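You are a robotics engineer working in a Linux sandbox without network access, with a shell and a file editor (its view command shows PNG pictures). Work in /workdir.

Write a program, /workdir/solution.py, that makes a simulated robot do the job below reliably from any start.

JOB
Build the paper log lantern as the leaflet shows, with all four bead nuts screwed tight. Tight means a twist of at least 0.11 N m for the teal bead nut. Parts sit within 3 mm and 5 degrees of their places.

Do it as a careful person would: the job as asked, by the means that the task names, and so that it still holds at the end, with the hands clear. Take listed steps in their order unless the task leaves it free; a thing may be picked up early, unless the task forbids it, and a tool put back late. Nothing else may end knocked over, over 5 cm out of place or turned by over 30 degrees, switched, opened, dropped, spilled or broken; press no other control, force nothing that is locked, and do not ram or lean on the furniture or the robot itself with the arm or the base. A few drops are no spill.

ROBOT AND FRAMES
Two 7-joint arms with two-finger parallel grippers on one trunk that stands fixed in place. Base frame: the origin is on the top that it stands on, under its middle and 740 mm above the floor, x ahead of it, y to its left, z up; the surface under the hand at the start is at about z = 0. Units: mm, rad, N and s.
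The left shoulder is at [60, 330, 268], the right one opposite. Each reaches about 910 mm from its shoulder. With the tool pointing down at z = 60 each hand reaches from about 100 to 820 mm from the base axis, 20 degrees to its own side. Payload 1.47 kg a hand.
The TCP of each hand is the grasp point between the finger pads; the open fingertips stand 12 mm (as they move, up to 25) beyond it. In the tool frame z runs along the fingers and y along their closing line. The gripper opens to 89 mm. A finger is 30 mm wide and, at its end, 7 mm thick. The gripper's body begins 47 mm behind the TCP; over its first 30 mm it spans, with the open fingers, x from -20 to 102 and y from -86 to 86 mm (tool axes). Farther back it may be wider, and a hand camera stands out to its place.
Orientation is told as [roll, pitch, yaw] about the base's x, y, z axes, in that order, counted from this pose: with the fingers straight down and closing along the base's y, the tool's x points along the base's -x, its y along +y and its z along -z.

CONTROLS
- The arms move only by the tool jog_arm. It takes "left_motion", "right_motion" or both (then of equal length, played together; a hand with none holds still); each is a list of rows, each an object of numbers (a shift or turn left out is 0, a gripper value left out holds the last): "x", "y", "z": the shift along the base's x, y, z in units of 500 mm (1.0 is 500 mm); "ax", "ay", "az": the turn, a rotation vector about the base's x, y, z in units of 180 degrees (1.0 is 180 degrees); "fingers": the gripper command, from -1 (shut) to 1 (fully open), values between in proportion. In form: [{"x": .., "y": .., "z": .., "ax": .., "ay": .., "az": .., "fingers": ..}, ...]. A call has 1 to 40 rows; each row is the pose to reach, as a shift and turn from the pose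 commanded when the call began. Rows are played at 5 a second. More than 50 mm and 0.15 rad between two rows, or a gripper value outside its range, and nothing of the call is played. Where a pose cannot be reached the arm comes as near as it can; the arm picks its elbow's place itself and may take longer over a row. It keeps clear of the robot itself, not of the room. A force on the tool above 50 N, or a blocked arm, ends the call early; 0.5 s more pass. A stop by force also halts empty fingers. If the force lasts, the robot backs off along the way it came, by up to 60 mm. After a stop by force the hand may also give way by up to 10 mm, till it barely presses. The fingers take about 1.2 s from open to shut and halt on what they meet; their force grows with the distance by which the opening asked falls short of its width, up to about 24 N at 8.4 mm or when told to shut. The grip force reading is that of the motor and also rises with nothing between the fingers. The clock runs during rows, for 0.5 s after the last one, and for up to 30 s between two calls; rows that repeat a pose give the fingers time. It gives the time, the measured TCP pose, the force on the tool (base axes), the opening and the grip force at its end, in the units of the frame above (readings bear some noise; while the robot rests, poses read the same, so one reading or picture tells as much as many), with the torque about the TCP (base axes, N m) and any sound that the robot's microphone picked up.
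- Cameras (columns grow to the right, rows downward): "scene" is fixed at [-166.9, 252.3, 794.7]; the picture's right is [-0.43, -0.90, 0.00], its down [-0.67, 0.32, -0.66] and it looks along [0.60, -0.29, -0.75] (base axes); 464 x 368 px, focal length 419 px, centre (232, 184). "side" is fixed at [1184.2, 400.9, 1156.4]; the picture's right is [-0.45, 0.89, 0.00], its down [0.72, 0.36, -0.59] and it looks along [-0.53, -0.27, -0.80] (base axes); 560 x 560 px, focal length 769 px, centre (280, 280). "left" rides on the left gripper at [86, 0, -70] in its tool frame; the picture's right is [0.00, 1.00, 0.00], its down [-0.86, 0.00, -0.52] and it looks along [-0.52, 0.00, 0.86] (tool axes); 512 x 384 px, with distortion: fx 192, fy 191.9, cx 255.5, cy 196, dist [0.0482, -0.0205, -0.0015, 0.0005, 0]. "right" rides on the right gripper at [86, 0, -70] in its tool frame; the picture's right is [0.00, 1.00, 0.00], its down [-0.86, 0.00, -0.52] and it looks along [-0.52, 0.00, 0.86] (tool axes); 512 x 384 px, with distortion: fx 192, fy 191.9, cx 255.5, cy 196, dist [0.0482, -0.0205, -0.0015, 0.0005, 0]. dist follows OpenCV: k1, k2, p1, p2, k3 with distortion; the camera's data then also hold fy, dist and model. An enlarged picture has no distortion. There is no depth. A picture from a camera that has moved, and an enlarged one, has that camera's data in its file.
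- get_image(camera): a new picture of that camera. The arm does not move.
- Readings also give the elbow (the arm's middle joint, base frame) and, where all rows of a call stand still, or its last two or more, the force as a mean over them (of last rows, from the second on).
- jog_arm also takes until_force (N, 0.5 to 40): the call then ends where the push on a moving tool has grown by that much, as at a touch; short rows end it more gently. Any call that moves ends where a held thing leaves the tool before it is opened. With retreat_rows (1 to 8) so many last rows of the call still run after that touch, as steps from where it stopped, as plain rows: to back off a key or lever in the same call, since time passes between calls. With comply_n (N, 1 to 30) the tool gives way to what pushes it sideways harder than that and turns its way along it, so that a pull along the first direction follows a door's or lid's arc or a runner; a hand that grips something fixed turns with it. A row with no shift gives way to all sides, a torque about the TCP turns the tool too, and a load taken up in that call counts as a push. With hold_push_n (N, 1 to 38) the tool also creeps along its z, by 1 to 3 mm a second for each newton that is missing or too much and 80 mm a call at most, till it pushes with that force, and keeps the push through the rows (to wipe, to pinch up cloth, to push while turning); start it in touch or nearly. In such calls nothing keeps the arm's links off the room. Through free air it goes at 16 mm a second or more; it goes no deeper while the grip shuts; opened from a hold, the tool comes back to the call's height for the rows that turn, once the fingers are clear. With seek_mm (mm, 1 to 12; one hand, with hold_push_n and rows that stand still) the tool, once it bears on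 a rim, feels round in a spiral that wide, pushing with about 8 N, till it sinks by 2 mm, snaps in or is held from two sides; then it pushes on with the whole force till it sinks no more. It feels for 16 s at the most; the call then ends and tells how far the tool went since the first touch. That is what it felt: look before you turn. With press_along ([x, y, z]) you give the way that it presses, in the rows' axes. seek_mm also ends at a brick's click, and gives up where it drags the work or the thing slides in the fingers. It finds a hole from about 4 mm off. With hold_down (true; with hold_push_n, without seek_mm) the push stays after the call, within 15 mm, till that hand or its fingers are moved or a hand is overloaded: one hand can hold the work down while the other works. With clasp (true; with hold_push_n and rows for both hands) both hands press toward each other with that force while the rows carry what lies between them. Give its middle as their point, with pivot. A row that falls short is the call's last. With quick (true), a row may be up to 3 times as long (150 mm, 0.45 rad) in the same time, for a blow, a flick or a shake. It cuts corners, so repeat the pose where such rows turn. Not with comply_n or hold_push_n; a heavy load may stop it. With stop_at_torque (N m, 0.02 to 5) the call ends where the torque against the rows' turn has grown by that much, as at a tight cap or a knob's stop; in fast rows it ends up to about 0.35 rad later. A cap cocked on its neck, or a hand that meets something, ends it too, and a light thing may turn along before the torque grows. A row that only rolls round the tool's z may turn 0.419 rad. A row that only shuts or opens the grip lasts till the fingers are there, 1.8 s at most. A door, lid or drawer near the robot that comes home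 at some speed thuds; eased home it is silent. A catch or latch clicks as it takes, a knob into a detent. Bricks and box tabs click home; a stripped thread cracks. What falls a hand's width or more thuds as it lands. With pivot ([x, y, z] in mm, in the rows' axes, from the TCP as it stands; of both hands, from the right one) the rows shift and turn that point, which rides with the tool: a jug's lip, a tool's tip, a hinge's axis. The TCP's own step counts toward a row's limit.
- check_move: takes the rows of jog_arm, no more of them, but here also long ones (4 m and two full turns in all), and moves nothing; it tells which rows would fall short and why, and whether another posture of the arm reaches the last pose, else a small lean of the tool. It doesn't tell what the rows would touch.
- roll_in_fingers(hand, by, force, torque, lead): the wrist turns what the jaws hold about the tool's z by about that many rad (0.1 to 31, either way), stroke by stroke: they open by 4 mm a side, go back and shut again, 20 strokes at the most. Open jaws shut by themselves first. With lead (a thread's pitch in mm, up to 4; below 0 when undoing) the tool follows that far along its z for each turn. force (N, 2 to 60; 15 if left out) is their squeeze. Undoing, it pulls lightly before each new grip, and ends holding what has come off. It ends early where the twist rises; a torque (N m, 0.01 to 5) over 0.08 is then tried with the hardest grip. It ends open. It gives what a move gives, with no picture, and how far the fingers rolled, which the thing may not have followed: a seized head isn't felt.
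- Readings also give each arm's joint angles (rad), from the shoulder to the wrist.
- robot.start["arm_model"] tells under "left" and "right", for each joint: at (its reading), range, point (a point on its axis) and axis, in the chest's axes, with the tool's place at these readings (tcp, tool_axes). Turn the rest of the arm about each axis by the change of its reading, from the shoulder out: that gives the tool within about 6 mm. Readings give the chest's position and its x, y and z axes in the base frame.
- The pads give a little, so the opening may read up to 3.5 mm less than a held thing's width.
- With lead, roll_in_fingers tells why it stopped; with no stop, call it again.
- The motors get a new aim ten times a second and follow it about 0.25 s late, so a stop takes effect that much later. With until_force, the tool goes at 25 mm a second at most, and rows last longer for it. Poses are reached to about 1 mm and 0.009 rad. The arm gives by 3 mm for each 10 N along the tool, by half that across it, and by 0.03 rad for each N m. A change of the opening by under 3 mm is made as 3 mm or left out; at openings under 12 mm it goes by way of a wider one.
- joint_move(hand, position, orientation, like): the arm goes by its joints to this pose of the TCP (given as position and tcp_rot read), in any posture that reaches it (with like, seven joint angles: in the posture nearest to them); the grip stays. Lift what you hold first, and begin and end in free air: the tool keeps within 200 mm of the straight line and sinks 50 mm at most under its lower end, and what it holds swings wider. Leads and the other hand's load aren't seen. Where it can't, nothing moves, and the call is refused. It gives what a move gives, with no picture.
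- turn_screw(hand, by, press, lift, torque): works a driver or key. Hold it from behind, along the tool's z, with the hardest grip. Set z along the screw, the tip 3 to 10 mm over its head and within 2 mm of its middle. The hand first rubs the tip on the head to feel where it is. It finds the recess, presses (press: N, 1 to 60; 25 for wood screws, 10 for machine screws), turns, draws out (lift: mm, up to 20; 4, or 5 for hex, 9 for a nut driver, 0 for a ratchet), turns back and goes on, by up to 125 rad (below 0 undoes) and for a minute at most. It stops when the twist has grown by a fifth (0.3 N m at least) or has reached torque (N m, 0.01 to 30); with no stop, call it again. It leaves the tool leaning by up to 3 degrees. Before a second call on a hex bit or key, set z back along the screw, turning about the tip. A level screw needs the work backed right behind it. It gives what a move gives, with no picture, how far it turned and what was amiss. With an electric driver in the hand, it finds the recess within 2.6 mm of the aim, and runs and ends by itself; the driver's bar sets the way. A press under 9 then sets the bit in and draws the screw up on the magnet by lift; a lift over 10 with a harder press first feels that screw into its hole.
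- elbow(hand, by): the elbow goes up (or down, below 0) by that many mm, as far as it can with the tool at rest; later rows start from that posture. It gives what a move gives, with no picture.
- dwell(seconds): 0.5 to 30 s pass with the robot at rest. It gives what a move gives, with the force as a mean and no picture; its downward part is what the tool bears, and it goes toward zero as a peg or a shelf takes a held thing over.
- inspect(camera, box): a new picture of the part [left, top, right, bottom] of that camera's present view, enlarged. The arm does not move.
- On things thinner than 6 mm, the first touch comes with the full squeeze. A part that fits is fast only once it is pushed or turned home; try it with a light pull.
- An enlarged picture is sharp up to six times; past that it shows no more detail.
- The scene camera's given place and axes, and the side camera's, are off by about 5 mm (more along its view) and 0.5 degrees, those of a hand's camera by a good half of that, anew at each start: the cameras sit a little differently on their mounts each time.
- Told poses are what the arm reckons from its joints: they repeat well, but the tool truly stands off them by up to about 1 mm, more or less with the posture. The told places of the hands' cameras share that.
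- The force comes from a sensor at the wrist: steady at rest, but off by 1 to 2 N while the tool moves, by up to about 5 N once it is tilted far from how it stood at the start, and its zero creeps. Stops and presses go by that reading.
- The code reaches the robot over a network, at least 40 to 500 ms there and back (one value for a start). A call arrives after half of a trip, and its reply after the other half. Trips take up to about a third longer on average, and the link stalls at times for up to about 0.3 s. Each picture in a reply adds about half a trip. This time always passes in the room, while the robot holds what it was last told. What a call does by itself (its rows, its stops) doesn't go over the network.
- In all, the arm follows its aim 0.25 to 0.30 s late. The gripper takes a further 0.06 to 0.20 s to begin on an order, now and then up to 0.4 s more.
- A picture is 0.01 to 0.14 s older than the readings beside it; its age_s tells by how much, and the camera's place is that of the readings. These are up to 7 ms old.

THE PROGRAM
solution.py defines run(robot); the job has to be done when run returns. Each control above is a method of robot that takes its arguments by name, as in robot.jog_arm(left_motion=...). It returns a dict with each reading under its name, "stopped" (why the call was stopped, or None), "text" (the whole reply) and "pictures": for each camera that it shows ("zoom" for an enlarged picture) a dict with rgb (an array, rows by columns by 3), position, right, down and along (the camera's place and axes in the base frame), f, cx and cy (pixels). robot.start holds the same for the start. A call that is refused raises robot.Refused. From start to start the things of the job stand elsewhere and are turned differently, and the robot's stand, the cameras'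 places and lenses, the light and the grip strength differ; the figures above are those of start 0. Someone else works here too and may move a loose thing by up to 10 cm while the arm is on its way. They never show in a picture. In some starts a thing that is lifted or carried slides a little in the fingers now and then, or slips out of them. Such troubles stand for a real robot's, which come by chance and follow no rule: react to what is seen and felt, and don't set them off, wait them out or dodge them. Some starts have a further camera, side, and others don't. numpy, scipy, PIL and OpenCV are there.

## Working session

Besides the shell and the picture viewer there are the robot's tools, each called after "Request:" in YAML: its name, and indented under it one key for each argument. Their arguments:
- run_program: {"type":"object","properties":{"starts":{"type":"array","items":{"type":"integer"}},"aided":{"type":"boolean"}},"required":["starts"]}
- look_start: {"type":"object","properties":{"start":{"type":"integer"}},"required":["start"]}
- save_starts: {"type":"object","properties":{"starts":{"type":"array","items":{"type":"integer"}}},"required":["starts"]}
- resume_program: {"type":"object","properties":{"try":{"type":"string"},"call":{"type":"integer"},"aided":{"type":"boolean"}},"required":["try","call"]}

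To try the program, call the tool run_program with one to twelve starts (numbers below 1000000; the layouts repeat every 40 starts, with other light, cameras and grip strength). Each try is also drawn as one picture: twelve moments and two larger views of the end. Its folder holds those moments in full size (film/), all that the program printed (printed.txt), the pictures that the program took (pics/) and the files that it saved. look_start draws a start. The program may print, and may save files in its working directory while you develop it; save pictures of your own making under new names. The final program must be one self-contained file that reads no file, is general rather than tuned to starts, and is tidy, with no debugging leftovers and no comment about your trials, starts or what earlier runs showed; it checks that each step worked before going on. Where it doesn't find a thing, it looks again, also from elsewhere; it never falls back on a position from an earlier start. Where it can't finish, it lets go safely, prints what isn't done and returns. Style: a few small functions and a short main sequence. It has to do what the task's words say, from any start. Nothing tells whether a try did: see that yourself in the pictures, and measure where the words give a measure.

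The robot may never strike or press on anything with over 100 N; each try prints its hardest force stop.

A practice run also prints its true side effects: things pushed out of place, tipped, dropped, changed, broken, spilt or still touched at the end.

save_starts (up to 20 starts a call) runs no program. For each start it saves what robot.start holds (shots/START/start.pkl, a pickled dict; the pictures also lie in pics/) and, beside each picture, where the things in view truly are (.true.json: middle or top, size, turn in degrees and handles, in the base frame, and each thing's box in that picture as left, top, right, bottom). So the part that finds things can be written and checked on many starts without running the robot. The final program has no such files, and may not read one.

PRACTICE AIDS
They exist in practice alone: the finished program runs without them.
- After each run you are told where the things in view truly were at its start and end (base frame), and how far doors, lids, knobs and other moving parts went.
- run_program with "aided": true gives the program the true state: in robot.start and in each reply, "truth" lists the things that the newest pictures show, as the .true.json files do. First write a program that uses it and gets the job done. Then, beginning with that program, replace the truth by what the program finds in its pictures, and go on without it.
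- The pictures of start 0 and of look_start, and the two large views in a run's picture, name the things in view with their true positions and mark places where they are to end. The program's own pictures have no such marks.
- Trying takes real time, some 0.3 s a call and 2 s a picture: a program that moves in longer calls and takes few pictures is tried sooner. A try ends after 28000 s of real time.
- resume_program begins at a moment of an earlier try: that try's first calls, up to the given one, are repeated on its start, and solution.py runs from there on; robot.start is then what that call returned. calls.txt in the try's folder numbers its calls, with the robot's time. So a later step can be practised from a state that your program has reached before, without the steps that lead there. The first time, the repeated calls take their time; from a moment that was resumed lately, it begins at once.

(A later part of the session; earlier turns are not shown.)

```bash
cd /workdir && cat src/35_spot.py src/40_chain.py src/45_body.py src/50_arm.py
```

```text
# ---------------------------------------------------------------- spotting things by colour and size

COLOURS = {     # log of red over green, of green over blue, and of the brightness, all against the table
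    "table": (0, 0, -0.1), "black": (0, 0, -1.6), "light": (0.02, 0.05, 0.4), "base": (0.26, 0.22, -0.2),
    "brown": (0.3, 0.38, -0.2), "frame": (0.15, 0.28, 0.2), "gold": (0.21, 0.8, 0.15), "shade": (0.7, -0.07, -0.5),
    "inside": (0.5, 0, -1.4), "nut": (-0.55, -0.01, -0.1)}
FOOTPRINTS = {  # two heights at which to look, half length, half width, rounding, number of turns to try
    "base": ((3, 12), 66, 66, 0, 12), "frame": ((1, 5), 64, 64, 0, 24), "shade": ((3, 57), 27, 27, 27, 1),
    "gold": ((6, 10), 64, 9, 0, 24), "brown": ((6, 10), 64, 9, 0, 24), "light": ((15, 16), 19, 19, 19, 1),
    "nut": ((3, 14), 13, 13, 13, 1), "lantern": ((0, 14), 66, 66, 0, 12)}
ALIKE = {"base": ("base", "brown"), "brown": ("base", "brown"), "frame": ("frame", "gold"),
         "shade": ("shade", "inside"), "light": ("light", "frame"), "lantern": tuple(COLOURS)[1:]}
LEAN = 0.477    # of the leaflet
PANELS = {42: (-153, -30, 125), 122: (-153, -51, 51, 153), 210: (-153, -51, 51, 153)}    # its pictures, row by row


class Chart:
    """A square of the table, on which views are laid out as if seen from above."""

    def __init__(self, middle, half, step):
        self.step, line = step, np.arange(-half, half + 1, step)
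        self.xy = np.stack(np.meshgrid(middle[0] + line, middle[1] + line), -1)

    def holds(self, points):
        return ((points[:, :2] > self.xy[0, 0] + 15) & (points[:, :2] < self.xy[-1, -1] - 15)).all()

    def colours(self, view, z):
        """The colour of each cell against the table's, and whether the view shows the cell."""
        points = np.dstack([self.xy, np.full(self.xy.shape[:2], z)])
        uv = view.project(points)
        seen = view.contains(uv) & (view.sample(view.cover(view.hiding), uv) <= -99)
        seen &= (points - view.camera[:3, 3]) @ view.camera[:3, 2] > 20
        logs = np.log(view.sample(view.rgb, uv).astype(np.float32) + 8)
        colour = np.dstack([logs[..., 0] - logs[..., 1], logs[..., 1] - logs[..., 2], logs.max(2)])
        plain = seen & (np.abs(colour[..., :2]).max(2) < 0.14) & (colour[..., 2] > 4.1)
        if plain.sum() < 50:
            return colour, seen & False
        colour -= np.median(colour[plain], 0)
        weight, size = (plain & (np.abs(colour[..., 2]) < 0.3)).astype(np.float32), (int(130 / self.step),) * 2
        colour[..., 2] -= cv2.blur(colour[..., 2] * weight, size) / (cv2.blur(weight, size) + 0.05)
        return colour, seen

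    def matches(self, view, z, names):
        """The cells whose nearest colour is one of the named, and the cells that the view shows."""
        colour, seen = self.colours(view, z)
        misses = (colour[:, :, None] - np.float32(list(COLOURS.values()))) ** 2 @ np.float32((1, 1, 0.2))
        return seen & np.isin(misses.argmin(2), [list(COLOURS).index(name) for name in names]), seen

    def stencil(self, half, yaw):
        """The coordinates, in a frame turned by yaw, of the cells round a cell."""
        line = np.arange(-(half // self.step), half // self.step + 1) * self.step
        x, y = np.meshgrid(line, line)
        return x * np.cos(yaw) + y * np.sin(yaw), y * np.cos(yaw) - x * np.sin(yaw)


def average(image, mask):
    return cv2.filter2D(image.astype(np.float32), -1, mask / np.float32(mask.sum()), borderType=cv2.BORDER_CONSTANT)


def spot(view, kind, chart, least=0.6, heights=None):
    """The places, with their scores, where a view shows the colour and size of a kind of part."""
    own_heights, length, width, rounding, turns = FOOTPRINTS[kind]
    (low, seen), (high, seen_high) = (chart.matches(view, z, ALIKE.get(kind, [kind])) for z in heights or own_heights)
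    mine, hidden = low & high, ~(seen & seen_high)
    if rounding:        # these may show a hole
        mine = binary_fill_holes(low) & binary_fill_holes(high)
    handle = chart.matches(view, 53, ["gold"])[0] if kind == "frame" else None
    yaws, scores = np.arange(turns) * np.pi / 24, []
    for yaw in yaws:
        x, y = chart.stencil(np.hypot(length, width) + 20, yaw)
        out = outside(np.abs(x) - length + rounding, np.abs(y) - width + rounding) - rounding
        score = average(mine, out < -1.5) - average(mine + 0.4 * hidden, (out > 3) & (out < 13))
        if kind == "light":     # on its side it fills only the middle
            score += (average(mine, out < -10) - average(mine, out < -1.5)) / 2
        if kind == "frame":
            score += 0.1 * average(handle, (np.abs(x) < 32) & (np.abs(y) < 6))
        scores.append(cv2.GaussianBlur(score, (0, 0), 2 / chart.step))
    scores = np.array(scores)
    best, found = scores.max(0), []
    while best.max() > least and len(found) < 8:
        cell = np.unravel_index(best.argmax(), best.shape)
        found.append((flat(*chart.xy[cell], 0, yaws[scores[:, cell[0], cell[1]].argmax()]), best[cell]))
        local = np.abs((chart.xy - chart.xy[cell]) @ found[-1][0][:2, :2])
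        best[(local[..., 0] < length + width) & (local[..., 1] < 2 * width + 6)] = 0
    return found


def spot_leaflet(views, chart):
    """The pose of the middle of the leaflet's lower edge (y to the back) that best fits its rows of pictures."""
    yaws = np.arange(72) * np.pi / 36
    scores = np.zeros((len(yaws),) + chart.xy.shape[:2])
    for row, columns in PANELS.items():
        ink, paper = 0, 0
        for view in views:
            colour, seen = chart.colours(view, row * np.cos(LEAN))
            warmth = colour[..., 0] + colour[..., 1]
            ink = ink + seen * np.clip((warmth - 0.08) / 0.08, -1, 1)
            paper = paper - 1.0 * (seen & (warmth > 0.08))
        for k, yaw in enumerate(yaws):
            x, y = chart.stencil(250, yaw)
            off, on_row = np.abs(x[..., None] - columns).min(2), np.abs(y - row * np.sin(LEAN)) < 7
            scores[k] += average(ink, on_row & (off < 22)) + 2 * average(paper, on_row & (off > 38) & (np.abs(x) < 225))
    k, row, column = np.unravel_index(scores.argmax(), scores.shape)
    return flat(*chart.xy[row, column], 0, yaws[k]), scores.max()


# ---------------------------------------------------------------- the arm's kinematics

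class Chain:
    """Forward and inverse kinematics of one arm, for many postures at a time."""

    def __init__(self, model, chest):
        self.limits = np.array(model["range"])
        self.points, self.axes = np.array(model["point"]) + chest, np.array(model["axis"])
        self.axes /= np.linalg.norm(self.axes, axis=1, keepdims=True)
        tool = np.eye(4)
        tool[:3] = np.c_[Rotation.from_matrix(np.transpose(model["tool_axes"])).as_matrix(), model["tcp"] + chest]
        upright = self.links(-np.array([model["at"]]))[0]
        self.points = apply(upright, self.points[:, None])[:, 0]
        self.axes = np.einsum("jab,jb->ja", upright[:, :3, :3], self.axes)
        self.home = upright[6] @ tool
        self.shoulder = self.points[0]
        self.signs = np.sign(self.axes.sum(1))

    def links(self, q):
        """How each link is displaced from the upright arm: N x 7 poses."""
        turns = Rotation.from_rotvec((q[..., None] * self.axes).reshape(-1, 3)).as_matrix().reshape(-1, 7, 3, 3)
        T = np.tile(np.eye(4), (len(q), 7, 1, 1))
        T[..., :3, :3], T[..., :3, 3] = turns, self.points - (turns @ self.points[..., None])[..., 0]
        for j in range(1, 7):
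            T[:, j] = T[:, j - 1] @ T[:, j]
        return T

    def tool(self, q):
        return self.links(q)[:, 6] @ self.home

    def solve(self, goals, q, rounds=25):
        """The postures nearest to q that reach the goals, and which of them do."""
        for _ in range(rounds):
            links = self.links(q)
            tool = links[:, 6] @ self.home
            turn = Rotation.from_matrix(goals[:, :3, :3] @ tool[:, :3, :3].transpose(0, 2, 1)).as_rotvec()
            error = np.c_[(goals[:, :3, 3] - tool[:, :3, 3]) / 300, turn]
            axes = np.einsum("njab,jb->nja", links[..., :3, :3], self.axes)
            arms = (tool[:, None, :3, 3] - apply(links, self.points[:, None])[:, :, 0]) / 300
            J = np.concatenate([np.cross(axes, arms), axes], 2)
            step = (J @ np.linalg.solve(J.transpose(0, 2, 1) @ J + 2e-3 * np.eye(6), error[..., None]))[..., 0]
            q = q + step / np.maximum(1, np.abs(step).max(1, keepdims=True) / 0.4)
        return q, np.linalg.norm(error, axis=1) < 2e-3

    def postures(self, goals, swing):
        """Elbow-up postures for the goals, with the elbow swung sideways by swing, and which of them exist."""
        wrist = goals[:, :3, 3] - 247 * goals[:, :3, 2] - self.shoulder
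        heading, reach = np.arctan2(wrist[:, 1], wrist[:, 0]), np.hypot(wrist[:, 0], wrist[:, 1]) - 76
        span = np.clip(np.hypot(reach, wrist[:, 2]), 140, 635)
        upper = np.arctan2(reach, wrist[:, 2]) - np.arccos((span ** 2 - 34600) / (595 * span)) - 0.18
        bend = 3.54 - np.arccos((211900 - span ** 2) / 209100)
        lean = np.arctan2(goals[:, 0, 2] * np.cos(heading) + goals[:, 1, 2] * np.sin(heading), -goals[:, 2, 2])
        spin = np.arctan2(goals[:, 1, 0], goals[:, 0, 0]) - heading
        q = np.stack([heading + swing, upper, -swing + 0 * upper, bend, 0 * upper,
                      np.pi - upper - bend - lean, -spin], 1) * self.signs
        q, found = self.solve(goals, q)
        q[:, ::2] = (q[:, ::2] + np.pi) % (2 * np.pi) - np.pi
        return q, found & (self.room(q) > 0.08)

    def raised(self, first, last, reach):
        """The posture with these first and last joints that holds the tool high and upright, reach from the shoulder."""
        q = self.postures((flat(self.shoulder[0] + reach, self.shoulder[1], 420) @ DOWN)[None], 0.0)[0][0]
        return np.r_[first, q[1:6], last]

    def lifted(self, q):
        """The posture that holds the tool higher than q does, and turned the same."""
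        q = self.solve(shifted(self.tool(q[None]), z=150), q[None])[0][0]
        return np.clip(np.r_[q[:3], max(q[3], 0.7), q[4:]], self.limits[:, 0] + 0.1, self.limits[:, 1] - 0.1)

    def room(self, q):
        """How far the joints are from their ends, the stretched elbow counting as one."""
        return np.minimum(np.minimum(q - self.limits[:, 0], self.limits[:, 1] - q).min(1), q[:, 3] - 0.6)


# ---------------------------------------------------------------- keeping clear: the robot as balls, things as boxes

ARM_BALLS = np.array([      # link, middle (upright right arm, from its shoulder) and radius
    (0, 0, -10, 0, 54), (1, 0, 35, 0, 52), (1, 0, 70, 0, 52), (1, 0, 85, 60, 42), (1, 0, 60, 120, 47),
    (1, 0, 10, 160, 52), (1, 0, 0, 200, 48), (2, 10, 0, 240, 50), (2, 52, 20, 293, 50), (3, 52, -50, 293, 50),
    (3, 20, -65, 340, 44), (3, -25, -20, 385, 48), (3, -25, 0, 420, 46), (4, -25, 0, 470, 46),
    (4, -25, -35, 515, 36), (4, -25, -70, 560, 30), (4, -25, -85, 600, 28), (4, -25, -62, 635, 44),
    (5, -25, 10, 635, 46), (5, -60, 10, 650, 46), (5, -101, 0, 650, 44), (5, -101, 0, 690, 44)], float)
HAND_BALLS = np.array(      # middle (tool frame) and radius
    [(5, y, z, 29) for y in (-28, 0, 28) for z in (-72, -105)] +
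    [(0, -15, -140, 42), (0, 15, -140, 42), (0, 0, -170, 42), (-42, 0, -90, 20), (-42, 0, -112, 20),
     (94, 0, -84, 26), (68, 0, -103, 18), (44, 0, -118, 18)], float)


def fill(spans, radius):
    """Balls that fill a box."""
    lines = [np.linspace(low + radius, high - radius, max(1, round((high - low) / radius / 1.8)))
             for low, high in spans]
    middles = block(*lines)
    return np.c_[middles, np.full(len(middles), radius * 1.1)]


def hand_balls(opening):
    fingers = [fill(spans, min(high - low for low, high in spans) / 2) for spans in finger_boxes(opening)]
    return np.vstack(fingers + [HAND_BALLS])


def carried(T, balls):
    middles = apply(T, balls[:, :3])
    return np.concatenate([middles, np.broadcast_to(balls[:, 3:], middles.shape[:-1] + (1,))], -1)


def arm_balls(chain, q):
    upright = ARM_BALLS[:, 1:4] * (1, -np.sign(chain.shoulder[1]), 1) + chain.shoulder
    middles = apply(chain.links(q)[:, ARM_BALLS[:, 0].astype(int)], upright[:, None])[:, :, 0]
    return np.concatenate([middles, np.broadcast_to(ARM_BALLS[:, 4:], middles.shape[:-1] + (1,))], -1)


def post(start, end, radius):
    """A row of balls."""
    middles = np.linspace(start, end, int(np.linalg.norm(np.subtract(end, start)) / radius) + 2)
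    return np.c_[middles, np.full(len(middles), radius)]


def box(T, spans, rounding=0.0):
    """An obstacle: the inverse pose of its middle, its half sizes, the radius of its upright edges, its top."""
    return inv(T @ pose(np.mean(spans, 1))), np.ptp(spans, axis=1) / 2, rounding, apply(T, block(*spans))[:, 2].max()


def drum(T, radius, low, high):
    return box(T, ((-radius, radius), (-radius, radius), (low, high)), radius)


def bulk(kind, T):
    """The obstacles that a part makes."""
    if kind == "base":
        return [box(T, ((-66, 66), (-66, 66), (0, PLATE)))] + [drum(T @ flat(*xy), 3, 0, ROD_TOP) for xy in CORNERS]
    if kind == "frame":
        return [box(T, ((-64, 64), (-64, 64), (0, FRAME))), box(T, ((-44, 44), (-6, 6), (0, 58)), 6)]
    if kind in ("gold", "brown"):
        return [box(T, ((-64, 64), (-9, 9), (0, LOG)))]
    return [drum(T, piece[:, 0].max(), 0, piece[:, 2].max()) for piece in SOLIDS[kind]]


def room_bulk(leaflet, wall):
    """The leaflet, the table, the walls and what stands in the back corners."""
    return [box(leaflet @ pose(turn=(-LEAN, 0, 0)), ((-230, 230), (-12, 60), (0, 322))),
            box(leaflet, ((-230, 230), (120, 220), (0, 288))),
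            box(leaflet, ((-2000, 2000), (-2000, 2000), (-200, -10))),
            box(leaflet, ((-2000, 2000), (wall, 2000), (0, 2000))),
            box(leaflet, ((-2000, -780), (-2000, 2000), (0, 2000))),
            box(leaflet, ((-650, -440), (60, 220), (0, 200))), box(leaflet, ((460, 650), (70, 220), (0, 100)))]


MAST = [drum(flat(-5, 0), 50, 0, 90), box(flat(0, 0), ((-107, 72), (-27, 27), (88, 108)), 25),
        drum(pose((-8, 0, 100), (0, -0.25, 0)), 20, 0, 900)]
MAST_BALLS = np.vstack([post((-5, 0, 20), (-5, 0, 60), 52), post((-80, 0, 98), (50, 0, 98), 28),
                        post((-8, 0, 100), (-160, 0, 700), 22)])


def clearance(balls, boxes):
    """The least gap, up to 50 mm, between a set of balls and the boxes, for each set."""
    least, bottoms = np.full(balls.shape[:-1], 50.0), balls[..., 2] - balls[..., 3]
    for into, half, rounding, top in boxes:
        low = bottoms < top + 25
        x, y, z = (np.abs(apply(into, balls[low][:, :3])) - half + (rounding, rounding, 0)).T
        least[low] = np.minimum(least[low], outside(outside(x, y) - rounding, z) - balls[low][:, 3])
    return least.min(-1)


def ball_clearance(balls, others):
    """The least gap between a set of balls and the others, for each set."""
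    return np.array([(cdist(each[:, :3], others[:, :3]) - each[:, 3:] - others[:, 3]).min() for each in balls])


# ---------------------------------------------------------------- driving an arm

UNKNOWN = np.eye(4)


class Trouble(Exception):
    """A step went otherwise than planned."""


class NoWay(Trouble):
    """A move was not begun."""


class Arm:
    def __init__(self, robot, name, readings):
        self.robot, self.name, self.readings = robot, name, readings
        self.chain = Chain(readings["arm_model"][name], np.array(readings["chest position"]))
        self.column = post(self.chain.shoulder * (1, 1, 0) + (0, 0, 15), self.chain.shoulder, 58)
        self.lens = View(readings["pictures"][name])
        self.camera_in_tool = inv(self.tool) @ self.lens.told
        self.mount = UNKNOWN        # correction to the told place of the camera
        self.aim = self.tool        # the pose last commanded
        self.held = None            # the part in the fingers, in the tool's frame
        self.resting = self.q       # the posture in which the arm waits
        self.shunned = []           # postures to which there was no way

    def reading(self, key):
        return np.array(self.readings[self.name + "_" + key])

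    @property
    def tool(self):
        turn = Rotation.from_euler("xyz", self.reading("tcp_rot")).as_rotvec()
        return pose(self.reading("position"), turn) @ DOWN

    @property
    def q(self):
        return self.reading("joint angles")

    @property
    def spin(self):
        """The last joint's angle, counted about the tool's z."""
        return self.q[6] * self.chain.signs[6]

    @property
    def opening(self):
        return float(self.reading("grip_width"))

    @property
    def rests(self):
        return np.abs(self.resting - self.q)[:6].max() < 0.1

    def balls(self, q):
        return np.vstack([self.column, arm_balls(self.chain, q[None])[0],
                          carried(self.chain.tool(q[None])[0], hand_balls(self.opening))])

    def is_at(self, goal, distance, angle):
        shift, turn = difference(self.tool, goal)
        return np.linalg.norm(shift) < distance and np.linalg.norm(turn) < angle

    def call(self, control, goal, **arguments):
        """Run a control that is to end at the goal. Tells whether it did."""
        try:
            reply = getattr(self.robot, control)(**arguments)
        except self.robot.Refused as refusal:
            raise NoWay(f"{control} was refused: {refusal}")
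        self.readings.update(reply)
        TRACE(self, control, arguments, reply)
        give = np.linalg.norm(self.reading("contact_force")) / 2
        there = not reply["stopped"] and self.is_at(goal, 4 + give, 0.04)
        self.aim = goal if there else self.tool
        return there

    def play(self, shift, turn, count, rest=0, fingers=None, **options):
        """Make a shift and a turn in so many rows, and stay for some more."""
        whole, count = np.r_[shift / 500, turn / np.pi], min(int(count) + 1, 40 - rest)
        rows = [dict(zip(("x", "y", "z", "ax", "ay", "az"), (whole * min(k / count, 1)).tolist()))
                for k in range(1, count + rest + 1)]
        if fingers is not None:
            rows[0]["fingers"] = float(np.clip(fingers / 44.35 - 1, -1, 1))
        goal = pose(self.aim[:3, 3] + shift, turn)
        goal[:3, :3] = goal[:3, :3] @ self.aim[:3, :3]
        return self.call("jog_arm", goal, **{self.name + "_motion": rows}, **options)

    def jog(self, goal, step=25.0, **options):
        """Go straight to a pose, step mm a row."""
        shift, turn = difference(self.aim, goal)
        return self.play(shift, turn, max(np.linalg.norm(shift) / step, np.linalg.norm(turn) / 0.13), **options)

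    def roll(self, angle, step=0.4, **options):
        """Turn about the tool's z, step rad a row."""
        return self.play(np.zeros(3), self.aim[:3, 2] * angle, abs(angle) / step, **options)

    def move(self, goal, step=25.0, **options):
        if not self.jog(goal, step, **options):
            raise Trouble(f"the hand did not get to its place ({self.readings['stopped']})")

    def fingers(self, opening):
        aim = self.aim
        self.jog(aim, rest=1, fingers=opening)
        self.aim = self.tool if self.readings["stopped"] else aim

    def swing_to(self, q):
        """Go by the joints to a posture."""
        goal = self.chain.tool(q[None])[0]
        angles = Rotation.from_matrix((goal @ DOWN)[:3, :3]).as_euler("xyz")
        if not self.call("joint_move", goal, hand=self.name, position=goal[:3, 3].tolist(),
                         orientation=angles.tolist(), like=q.tolist()):
            raise Trouble(f"the arm did not get to its place ({self.readings['stopped']})")

    def in_own_view(self):
        """The parts of the hand that its camera sees."""
        return [apply(self.tool, block(*spans)) for spans in finger_boxes(self.opening) + [PALM]]

    def look(self, points):
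        """A picture from the hand's camera, enlarged round the points."""
        uv = self.lens.project(points, self.tool @ self.camera_in_tool)
        low, high = np.clip(uv.min(0) - 14, 0, (420, 310)), np.minimum(uv.max(0) + 14, (511, 383))
        box = np.r_[low, np.maximum(high, low + 30)].round().tolist()
        self.readings.update(self.robot.inspect(camera=self.name, box=box))
        view = View(self.readings["pictures"]["zoom"], self.mount)
        view.hiding = self.in_own_view()
        return view
```

```bash
cd /workdir && cat src/60_plan.py src/70_look.py
```

```text
# ---------------------------------------------------------------- what is known, and planning

GRIPS = {       # width, height of the fingertips and of the touch over the part's foot, room on each side when open
    "light": (38, 6.5, 11, 6), "shade": (54, 28, 45, 7), "gold": (18, 1.5, 8, 5), "brown": (18, 1.5, 8, 5),
    "frame": (11, 40, 52, 8), "nut": (25, 3, 8, 5), "base": (5, 48, 68, 8)}
LOGS = ("gold", "brown")
OBLONG = LOGS + ("frame", "base")
HIGH = 150.0    # how far the hand backs off from a grip before it travels
STRIDE = 120.0  # a load is carried in stages of this length, which keeps it slow
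TILTS = (0.0, 0.15, 0.3, 0.45, 0.6, 0.75, 0.9, 1.05)
SKEWS = (0.0, 0.4, -0.4, 0.8, -0.8)


class Part:
    def __init__(self, kind, T, roll=0.0):
        self.kind, self.T, self.roll = kind, T, roll
        self.trust, self.sharpness = 0.0, 0.0       # how sure it is that the part is there, and just where

    @property
    def lie(self):
        return lying(self.kind, self.roll)

    @property
    def clouds(self):
        return [apply(self.T @ self.lie, piece) for piece in SOLIDS[self.kind]]

    @property
    def bulk(self):
        return bulk(self.kind, self.T @ self.lie)

    @property
    def pieces(self):
        """What gives the part's edges in a picture."""
        return [apply(self.lie, piece) for piece in SOLIDS[self.kind] + MARKS[self.kind] * (not self.roll)]


def open_width(kind, skew=0.0):
    return GRIPS[kind][0] / np.cos(skew) + 30 * abs(np.tan(skew)) + 2 * GRIPS[kind][3]


def part_balls(kind):
    clouds = [np.stack([piece.min(0), piece.max(0)], 1) for piece in SOLIDS[kind]]
    return np.vstack([fill(spans, np.clip(np.ptp(spans, axis=1).min() / 2, 6, 13)) for spans in clouds])


def grasps(kind, tilts, skew=0.0):
    """Poses of the tool, in the part's frame, that grip a part. Fingers that stand askew turn it as they shut."""
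    width, floor, touch, _ = GRIPS[kind]
    half, poses = open_width(kind, skew) / 2 + 7, []
    for tilt in tilts:
        for heading in np.arange(24 if tilt else 1 if kind in OBLONG else 12) * np.pi / 12:
            lean = np.array([np.cos(heading), np.sin(heading), 0])
            z = lean * np.sin(tilt) - (0, 0, np.cos(tilt))
            y = np.cross(z, (1, 0, 0) if kind in OBLONG else lean)
            if abs(y[2]) * half > {"frame": 99, "base": 0.2}.get(kind, 0.22 * (open_width(kind) / 2 + 7)):
                continue
            for y in (y / np.linalg.norm(y), -y / np.linalg.norm(y)):
                G = np.eye(4)
                G[:3, :3] = np.c_[np.cross(y, z), y, z]
                height = floor - apply(G, block((-16, 16), (-half, half), [tip_depth(width)]))[:, 2].min()
                pad = G[:3, 0] * np.clip(-25 * G[2, 0], -8, 8)
                pad += z * (touch - height - pad[2]) / z[2]
                poses.append(flat(0, 0, 0, skew) @ shifted(G, -pad[0], -pad[1], height))
    return np.array(poses)


def righting_grasps(part):
    """Poses of the tool that grip a round part on its side, leaning over its top."""
    middle, poses = (part.lie @ flat(0, 0, min(middle_of(part.kind)[2], GRIPS[part.kind][2])))[:3, 3], []
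    for tilt in TILTS[:5]:
        G = pose(middle, (tilt, 0, 0)) @ flat(0, 0, 0, np.pi / 2) @ DOWN
        beyond = min(13, (middle[2] - 1.5 - 16 * np.sin(tilt)) / np.cos(tilt))
        poses += [backed(G, tip_depth(GRIPS[part.kind][0]) - beyond)] * int(beyond > 3)
    return np.array(poses)


def righted(part, G):
    """The pose in the tool that, set level on the table, turns a toppled part back as far as the hand can lean."""
    lean = np.arctan2(G[1, 2], -G[2, 2])
    back = pose(turn=(-np.clip(part.roll, lean - 1, lean + 1), 0, 0))
    fingers = [apply(G, block(*spans)) for spans in finger_boxes(open_width(part.kind))]
    low = apply(back, np.vstack(part.pieces + fingers))[:, 2].min()
    return inv(shifted(back @ G, 0, -apply(back @ part.lie, middle_of(part.kind)[None])[0, 1], 1 - low))


def backed(T, distance):
    return T @ pose((0, 0, -distance))


class Bench:
    """The two arms and what is known of the things round them."""

    def __init__(self, robot):
        self.robot, self.readings = robot, dict(robot.start)
        self.arms = [Arm(robot, name, self.readings) for name in ("left", "right")]
        self.cameras = list(robot.start["pictures"])
        self.leaflet, self.base = None, None
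        self.room = []      # obstacles that stay
        self.loose = []     # parts on the table
        self.built = []     # parts on the base, in its frame

    def other(self, arm):
        return self.arms[arm is self.arms[0]]

    def trusted(self):
        return [part for part in self.loose if part.trust > 0.6]

    def placed(self, step):
        return Part(step.kind, self.base.T @ step.T)

    def lantern(self):
        return [self.base] + [self.placed(step) for step in self.built] if self.base else []

    def parts(self, but=None):
        return [part for part in self.loose + self.lantern() if part is not but]

    def obstacles(self, but=None):
        return self.room + [obstacle for part in self.parts(but) for obstacle in part.bulk]

    def gaps(self, arm, q, hand, obstacles, other=None):
        """For each posture, the gap from the hand to the obstacles; the arm and the robot itself count as nearer."""
        hands, arms = carried(arm.chain.tool(q), hand), arm_balls(arm.chain, q)
        other = self.other(arm).balls(self.other(arm).resting if other is None else other)
        coarse = hands[:, hand[:, 3] > 6]
        return np.min([clearance(hands, obstacles), clearance(arms[:, 3:], obstacles) - 10,
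                       ball_clearance(coarse, np.vstack([other, arm.column])) - 20, ball_clearance(arms, other) - 28], 0)

    def choose(self, arm, goals, hand, obstacles, bonus=0.0, rise=HIGH):
        """Of the goals for the tool, the one that is best reached along the tool's z.
        Gives its score, its index and the posture at the start of that way; None if there is none."""
        backs = np.array([0, 0.07, 0.16, 0.3, 0.5, 0.75, 1]) * rise
        ways = np.stack([backed(goals, back) for back in backs], 1)
        low, found = arm.chain.postures(goals, 0.0)
        index = np.flatnonzero(found & (np.abs(low[:, 6]) < 2.85))
        if not len(index):
            return None
        q, found = arm.chain.postures(ways[index].reshape(-1, 4, 4), 0.0)
        gaps = np.where(found, self.gaps(arm, q, hand, obstacles), -99).reshape(len(index), -1).min(1)
        q = q.reshape(len(index), -1, 7)
        gaps[np.abs(np.diff(q, axis=1)).max((1, 2)) > 0.8] = -99
        for shunned in arm.shunned:
            gaps[np.abs(q[:, -1] - shunned).max(1) < 0.3] = -99
        room = arm.chain.room(low[index])
        scores = np.minimum(gaps, 6) + 0.1 * np.minimum(gaps, 20) + 8 * np.minimum(room, 0.5) - \
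            0.2 * np.abs(q[:, -1, 6] - arm.q[6]) + np.broadcast_to(bonus, len(goals))[index]
        best = np.where(gaps > 1, scores, -np.inf).argmax()
        return (scores[best], index[best], q[best, -1]) if gaps[best] > 1 else None

    def plan_grip(self, arm, part, tilts):
        """The best grasp of a part: its score, the tool's pose in the part's frame, the posture to start from and
        the skew of the fingers. A log that is hard to reach may be taken near an end, and askew."""
        toppled, awkward = part.roll and part.kind not in LOGS, len(tilts) > 1 and part.kind in LOGS
        for skew in SKEWS if awkward else (0.0,):
            poses, obstacles = righting_grasps(part) if toppled else grasps(part.kind, tilts, skew), self.obstacles(part)
            leans = np.arccos(-poses[:, 2, 2].clip(-1, 1)) + 10 * poses[:, 2, 1] ** 2 + 2 * abs(skew)
            if awkward:
                poses, leans = np.vstack([flat(x, 0) @ poses for x in (0, -45, 45)]), np.r_[leans, leans + 0.25, leans + 0.25]
            if part.kind == "base":
                poses, leans = np.vstack([flat(x, y, 0, np.arctan2(x, -y)) @ poses for x, y in CORNERS]), np.tile(leans, 4)
                obstacles += part.bulk
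            found = self.choose(arm, part.T @ poses, hand_balls(open_width(part.kind, skew)), obstacles,
                                leans * (10 if toppled else -10))
            if found:
                return found[0], poses[found[1]], found[2], skew
        return None

    def rest_posture(self, arm):
        """A posture far from the work, to which the arm can swing clear of the room."""
        headings, work = np.arange(-2.0, 0.7, 0.1), (self.leaflet @ flat(0, -250))[:3, 3]
        q = np.array([arm.chain.raised(heading, 0.0, reach) for heading in headings for reach in (260, 320, 380)])
        balls = np.concatenate([arm_balls(arm.chain, q)[:, 3:], carried(arm.chain.tool(q), HAND_BALLS)], 1)
        room, now = clearance(balls, self.room), np.abs(headings - arm.q[0]).argmin()
        way = [room.reshape(-1, 3).max(1)[min(k, now):max(k, now) + 1].min() for k in range(len(headings))]
        busy = post(self.other(arm).chain.shoulder + (0, 0, 150), work + (0, 0, 400), 100)
        away = np.linalg.norm(arm.chain.tool(q)[:, :2, 3] - work[:2], axis=1)
        room = 3 * room + 12 * np.minimum(room, 15) + 5 * np.repeat(way, 3)
        return q[(room + ball_clearance(balls, busy) + 0.5 * away).argmax()]

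    def rest(self, arm):
        if not arm.rests:
            self.travel(arm, arm.resting)

    def route(self, arm, q):
        """A clear way to a posture, over higher postures if need be. After a failure other ways come first."""
        hand, obstacles, chain = hand_balls(arm.opening), self.obstacles(), arm.chain
        if arm.held:
            hand = np.vstack([hand, carried(arm.held.T, part_balls(arm.held.kind))])

        def gap(*route):
            way = np.vstack([np.linspace(a, b, 16) for a, b in zip(route, route[1:])])
            return self.gaps(arm, way, hand, obstacles, self.other(arm).q).min()

        routes = [[q]]
        for first, last in zip(*[[chain.lifted(end)] + [chain.raised(end[0], end[6], reach) for reach in (380, 260)]
                                 for end in (arm.q, q)]):
            routes += [[first, q], [last, q], [first, last, q], [first, np.r_[last[:6], first[6]], last, q]]
        enough, skipped = min(12, gap(arm.q, arm.q) - 2, gap(q, q) - 2), 3 * len(arm.shunned) % len(routes)
        route = max(routes[skipped:] + routes[:skipped], key=lambda route: min(enough, gap(arm.q, *route)))
        if gap(arm.q, *route) < min(-4, gap(arm.q, arm.q) - 2):
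            raise NoWay("there is no clear way for the arm")
        return route

    def travel(self, arm, q):
        try:
            for goal in self.route(arm, q):
                length = np.linalg.norm(difference(arm.tool, arm.chain.tool(goal[None])[0])[0])
                stages = max(abs(goal[0] - arm.q[0]) / 1.1, length / STRIDE if arm.held else 0)
                for between in np.linspace(arm.q, goal, int(stages) + 2)[1:]:
                    arm.swing_to(between)
        except NoWay:
            arm.shunned.append(q)
            raise


# ---------------------------------------------------------------- looking

COUNTS = {"base": 1, "frame": 1, "shade": 1, "gold": 4, "brown": 4, "light": 1, "nut": 4}
NAMES = {"base": "base", "frame": "top frame", "shade": "shade", "gold": "gold log", "brown": "brown log",
         "light": "tea light", "nut": "bead nut"}
OUTLOOKS = (((-150, -280, 2.4), (150, -280, 0)),     # in the leaflet's frame, each with a turn of the wrist
            ((350, -150, -2.4), (300, -450, 1.2), (-300, -450, -1.2), (-350, -150, 0)))
BALL = 1.1 * lathe([(0, -1), (0.7, -0.7), (1, 0), (0.7, 0.7), (0, 1)], n=8)


def wide_view(bench, camera):
    """A whole picture, with what the robot and the leaflet hide in it marked."""
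    view = View(bench.robot.get_image(camera=camera)["pictures"][camera])
    balls = [MAST_BALLS]
    for arm in bench.arms:
        if arm.name == camera:
            view.mount, view.hiding = arm.mount, arm.in_own_view()
        balls.append(arm.balls(arm.q)[:len(arm.column) + 14 if arm.name == camera else None])
    view.hiding += [ball[:3] + BALL * ball[3] for ball in np.vstack(balls)
                    if (ball[:3] - view.camera[:3, 3]) @ view.camera[:3, 2] > 1.3 * ball[3]]
    return view


def covers(part, T, margin):
    """Whether a place lies on a part's footprint."""
    return (np.abs((inv(part.T) @ T)[:2, 3]) < np.array(FOOTPRINTS[part.kind][1:3]) + margin).all()


def note(bench, view, chart, weight):
    """Bring the loose parts up to date with a view. Sightings raise the trust in a part, misses lower it."""
    view.hiding.append(apply(bench.leaflet, np.vstack([block((-228, 228), (-14, 200), [0]),
                                                       block((-228, 228), (125, 160), [285])])))
    if bench.base:
        view.hiding.append(np.vstack([cloud for part in bench.lantern() for cloud in part.clouds]))
    for kind in COUNTS:
        unseen = [part for part in bench.loose if part.kind == kind]
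        for T, score in spot(view, kind, chart):
            x, y = (inv(bench.leaflet) @ T)[:2, 3]
            plates = [part for part in bench.loose if part.kind in ("base", "frame") and part.kind != kind]
            if T[0, 3] < -50 or abs(x) > 600 or not -640 < y < 120 or \
                    any(covers(part, T, 8) for part in plates if part.trust > 0.2):
                continue
            part = min(unseen, key=lambda part: apart(part.T, T), default=None)
            if part and apart(part.T, T) < 26:
                unseen.remove(part)
            else:
                part = Part(kind, T)
                bench.loose.append(part)
            if weight * score > part.sharpness or apart(part.T, T) > 8 / weight ** 2 and not part.roll:
                part.T, part.sharpness = T, weight * score
            part.trust = min(1.0, part.trust + weight * (score - 0.45) * 2)
        for part in unseen:
            cloud = part.clouds[0][::3]
            uv = view.project(cloud)
            others = [cloud for other in bench.loose if other is not part and other.trust > 0.2 for cloud in other.clouds]
            if chart.holds(cloud) and view.contains(uv, 6).all() and \
                    view.sample(view.cover(view.hiding + others), uv[None]).max() < cloud[:, 2].max() + 5:
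                part.trust -= weight * 1.2
    bench.loose = [part for part in bench.loose if part.trust > 0]


def missing(bench):
    """The kinds of which fewer parts are known than there must be."""
    return [kind for kind, count in COUNTS.items()
            if sum(part.kind == kind for part in bench.lantern() + bench.trusted()) < count]


def whole_table(bench):
    return Chart(apply(bench.leaflet, np.array([[0, -260, 0]]))[0], 600, 4)


def look_out(bench, arm, place, spin):
    """Hold a hand high over a place, or towards it. Tells whether there was a way."""
    x, y = place[:2] - arm.chain.shoulder[:2]
    try:
        bench.rest(bench.other(arm))
        bench.travel(arm, arm.chain.raised(np.arctan2(y, x) * arm.chain.signs[0], spin, np.clip(np.hypot(x, y), 280, 520)))
    except Trouble:
        return False
    return True


def survey(bench):
    """Look over the table, from more and more places, till every part is known."""
    for arm in bench.arms:
        bench.rest(arm)
    for camera in bench.cameras:
        note(bench, wide_view(bench, camera), whole_table(bench), 0.5)
    for outlooks in OUTLOOKS:
        for arm in bench.arms:
            for x, y, spin in outlooks:
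                if missing(bench) and look_out(bench, arm, (bench.leaflet @ flat(x, y))[:3, 3], spin):
                    note(bench, wide_view(bench, arm.name), whole_table(bench), 0.7)


def glance(bench, arm, part):
    """Look at the table round a part. Gives the part as it lies now, even if it was moved."""
    old = part.T
    note(bench, wide_view(bench, arm.name), Chart(old[:2, 3], 210, 3), 1.0)
    near = [other for other in bench.trusted() if other.kind == part.kind and apart(other.T, old) < 150]
    if not near:
        raise Trouble(f"the {NAMES[part.kind]} is gone from its place")
    return min(near, key=lambda other: apart(other.T, old))


def close_view(arm, part, others):
    """An enlarged picture of a part, with what the hand's load and the other parts hide in it marked."""
    view = arm.look(np.vstack(part.clouds))
    view.hiding += Part(arm.held.kind, arm.tool @ arm.held.T).clouds if arm.held else []
    view.others = [cloud for other in others if other is not part and apart(other.T, part.T) < 250
                   for cloud in other.clouds]
    return view


def locate(view, part, reach=7.0, pieces=None):
    """Where a view shows a part that lies flat, and the share of its outline that fits."""
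    pieces, turn = pieces or part.pieces, reach / 70 if part.kind in OBLONG else 0.27 * bool(part.roll)
    T, share = fit([view], pieces, [search_edges(view, pieces, part.T, reach, turn)], LYING if turn else ROUND)
    SHOW("locate", view, part, T, share)
    return flat(T[0, 3], T[1, 3], part.T[2, 3], yaw_of(T)), share


def locate_log(view, part):
    """A log's place, the share that fits, and its roll, told by where its holes show dark; on its side they don't."""
    T, share = locate(view, part)
    if share < 0.7:
        T, share = max((locate(view, Part(part.kind, part.T, roll), 12.0) for roll in (0.01, 1.57)), key=lambda found: found[1])
    spots = np.array([ring(1.0, LOG, x + off, n=6) for off in (0, -9, 9) for x in (-PITCH, PITCH)])
    for roll in (0.0, 0.79, -0.79):
        uv = view.project(apply(T @ lying(part.kind, roll), spots))
        holes, *beside = view.sample(view.rgb, uv).mean((1, 2)).reshape(3, 2)
        if (holes < 0.75 * np.min(beside, 0)).any():
            return T, share, roll
    return T, share - 0.25, 1.57


def locate_any_way(view, part):
    """A part's place, the share that fits and its roll. If it fits badly as it was, other ways of lying are tried."""
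    fits = [(*locate(view, part), part.roll)]
    if fits[0][1] < (0.7 if part.roll else 0.8):
        guesses = [(0.0, 0.0)] + [(roll, k * np.pi / 6) for roll in ROLLS.get(part.kind, ()) for k in range(12)]
        fits += [(*locate(view, Part(part.kind, part.T @ flat(0, 0, 0, yaw), roll), 10.0), roll) for roll, yaw in guesses]
    T, share, roll = max(fits, key=lambda found: found[1] - 0.15 * (found is not fits[0] and bool(found[2] or part.roll)))
    if part.kind == "nut" and roll in (0, np.pi):       # upside down, it shows its hole
        top = view.sample(view.rgb, view.project(apply(T, np.array([ring(radius, 21) for radius in range(7)])))).mean(2)
        LOG_("   hole", np.percentile(top, 5) / np.percentile(top, 80))
        roll = np.pi * (np.percentile(top, 5) < 0.5 * np.percentile(top, 80))
    return flat(*T[:3, 3], -np.pi / 2) if roll == np.pi else T, share, roll


def measure(bench, arm, part):
    """Fit the place of a part on the table in an enlarged picture."""
    T, share, roll = (locate_log if part.kind in LOGS else locate_any_way)(close_view(arm, part, bench.parts()), part)
    if share < 0.5:
        part.roll, part.sharpness = 0.0, 0.0
        raise Trouble(f"the {NAMES[part.kind]} is not where it was seen")
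    surprise = roll != part.roll or roll and abs(yaw_of(inv(part.T) @ T)) > 0.5
    part.T, part.roll, part.sharpness = T, roll, 2.0
    if surprise:
        raise Trouble(f"the {NAMES[part.kind]} lies otherwise than it seemed")


def lantern_edges(stack, shown):
    """The pieces, in the base's frame, of the base under a stack and of the parts shown on it."""
    low = max([PLATE] + [part.T[2, 3] for part in stack if part.kind in OBLONG])
    return SOLIDS["base"][:1] + MARKS["base"] + [np.maximum(rod, (-99, -99, low)) for rod in RODS] + \
        [apply(part.T, piece) for part in shown for piece in SOLIDS[part.kind] + MARKS[part.kind][4:]]


def measure_base(bench, arm):
    """Fit the place of the base in an enlarged picture, first with all that is on it, then by what has no play.
    Unless the next part is in the hand, it may be on it too. Tells whether the base was there."""
    base, stack = Part("base", bench.base.T), STEPS[:len(bench.built) + (not arm.held)]
    view = close_view(arm, base, bench.loose + [bench.placed(part) for part in stack[:1] + stack[len(bench.built):]])
    pieces, fits = lantern_edges(stack, bench.built[1:]), []
    for reach, yaw in ((4.0, 0.0), (12.0, 0.0), (12.0, -0.2), (12.0, 0.2), (20.0, 0.0)):
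        base.T = bench.base.T @ flat(0, 0, 0, yaw)
        fits.append(locate(view, base, reach, pieces))
        if fits[0][1] > 0.55 and apart(fits[0][0], bench.base.T) < 2:
            break
    T, share = max(fits, key=lambda found: found[1])
    bench.base.trust = float(share > (0.4 if apart(T, bench.base.T) < 2.5 else 0.48))
    if bench.base.trust:
        view.others += [cloud for part in bench.built[:10] for cloud in Part(part.kind, T @ part.T).clouds]
        T = fit([view], lantern_edges(stack, bench.built[10:]), [T], LYING, windows=(1.5, 1.2))[0]
        bench.base.T = flat(T[0, 3], T[1, 3], 0, yaw_of(T))
    return bench.base.trust


def find_base(bench):
    """Look from above for the base, with what is built on it, round its last place."""
    old, chart = bench.base.T, Chart(bench.base.T[:2, 3], 240, 3)
    top = max([PLATE] + [part.T[2, 3] + 8 for part in bench.built if part.kind in OBLONG])
    for arm in sorted(bench.arms, key=lambda arm: apart(arm.tool, old)):
        for spin in (0.0, 2.4, -2.4):
            if look_out(bench, arm, old[:3, 3], spin):
                for T, score in spot(wide_view(bench, arm.name), "lantern", chart, 0.5, (5, top)):
                    LOG_("   lantern", T[:2, 3].round(), round(np.degrees(yaw_of(T))), score)
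                    bench.base.T = T @ flat(0, 0, 0, np.round(yaw_of(inv(T) @ old) / (np.pi / 2)) * np.pi / 2)
                    if measure_base(bench, arm):
                        return
                bench.base.T = old
    raise Trouble("the base is nowhere to be seen")


def along_grain(view, T):
    """The base's pose, turned so that its x runs along the grain of its wood."""
    xy = Chart((0, 0), 58, 1).xy
    uv = view.project(apply(T, np.dstack([xy, np.full(xy.shape[:2], PLATE)])))
    grey = cv2.GaussianBlur(np.log(view.sample(view.rgb, uv).sum(2) + 20.0), (0, 0), 1.5)
    wood = view.contains(uv) & (view.sample(view.cover(view.hiding + view.others), uv) <= -99)
    across, along = (np.median(np.abs(slope[wood])) for slope in np.gradient(grey))
    LOG_("   grain", across / along)
    return T if across > along else T @ flat(0, 0, 0, np.pi / 2)


def measure_held(arm):
    """Fit the place of a held part in the tool's frame. Its height and tilt there change only on clear evidence."""
    held = arm.held
    view = arm.look(np.vstack(Part(held.kind, arm.tool @ held.T).clouds))
    part, spin = Part(held.kind, arm.tool @ held.T), 0.03 if held.kind in OBLONG else 1e-4
    firm, *slid = (fit([view], part.pieces, [search_edges(view, part.pieces, shifted(part.T, z=-sink), 4.0, 0)],
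                       (5, 2, 3 * give, 0.03 * give, 0.06 * give, spin))
                   for sink, give in ((0, 0.08), (0, 1), (3, 1), (6, 1), (9, 1), (12, 1)))
    slid = max(slid, key=lambda found: found[1])
    T, share = slid if slid[1] > firm[1] + 0.15 and (slid[0][2, 3] < part.T[2, 3] or firm[1] < 0.6) else firm
    SHOW("held", view, part, T, share)
    LOG_("   slid", round(firm[1], 2), round(slid[1], 2), (inv(part.T) @ slid[0])[:3, 3].round(1))
    if share < 0.48 or tilt_of(T) > 0.06:
        raise Trouble(f"the {NAMES[held.kind]} has shifted in the fingers")
    held.T = inv(arm.tool) @ (T if held.kind in OBLONG else flat(*T[:3, 3], yaw_of(T)))


def calibrate(bench, arm, base):
    """Find how the hand's camera sits, from pictures of a large part taken at several turns of the wrist."""
    bench.rest(bench.other(arm))
    for part in [base] + [part for part in bench.trusted() if part.kind == "frame"]:
        goals = np.array([part.T @ flat(0, 0, 165, yaw) @ DOWN for yaw in np.arange(24) * np.pi / 12])
        q, found = arm.chain.postures(goals, 0.0)
        q = q[found & (bench.gaps(arm, q, hand_balls(88), bench.obstacles()) > 12) & (np.abs(q[:, 6]) < 2.7)]
        if len(q) > 8 and np.ptp(q[:, 6]) > 2.8:
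            break
    else:
        return
    views, starts = [], []
    for posture in q[q[:, 6].argsort()][np.linspace(0, len(q) - 1, 3).astype(int)]:
        bench.travel(arm, posture)
        views.append(close_view(arm, part, bench.parts()))
        part.T = locate(views[-1], part, 12.0)[0]
        starts.append(part.T)
    T, share = fit(views, part.pieces, starts, LYING, MOUNT, (4, 4, 3, 2, 1.5, 1.2))
    LOG_("calibration", arm.name, part.kind, share, views[0].mount[:3, 3].round(2), np.degrees(Rotation.from_matrix(views[0].mount[:3, :3]).as_rotvec()).round(2))
    if share > 0.5:
        arm.mount, part.T = views[0].mount, flat(T[0, 3], T[1, 3], 0, yaw_of(T))
```

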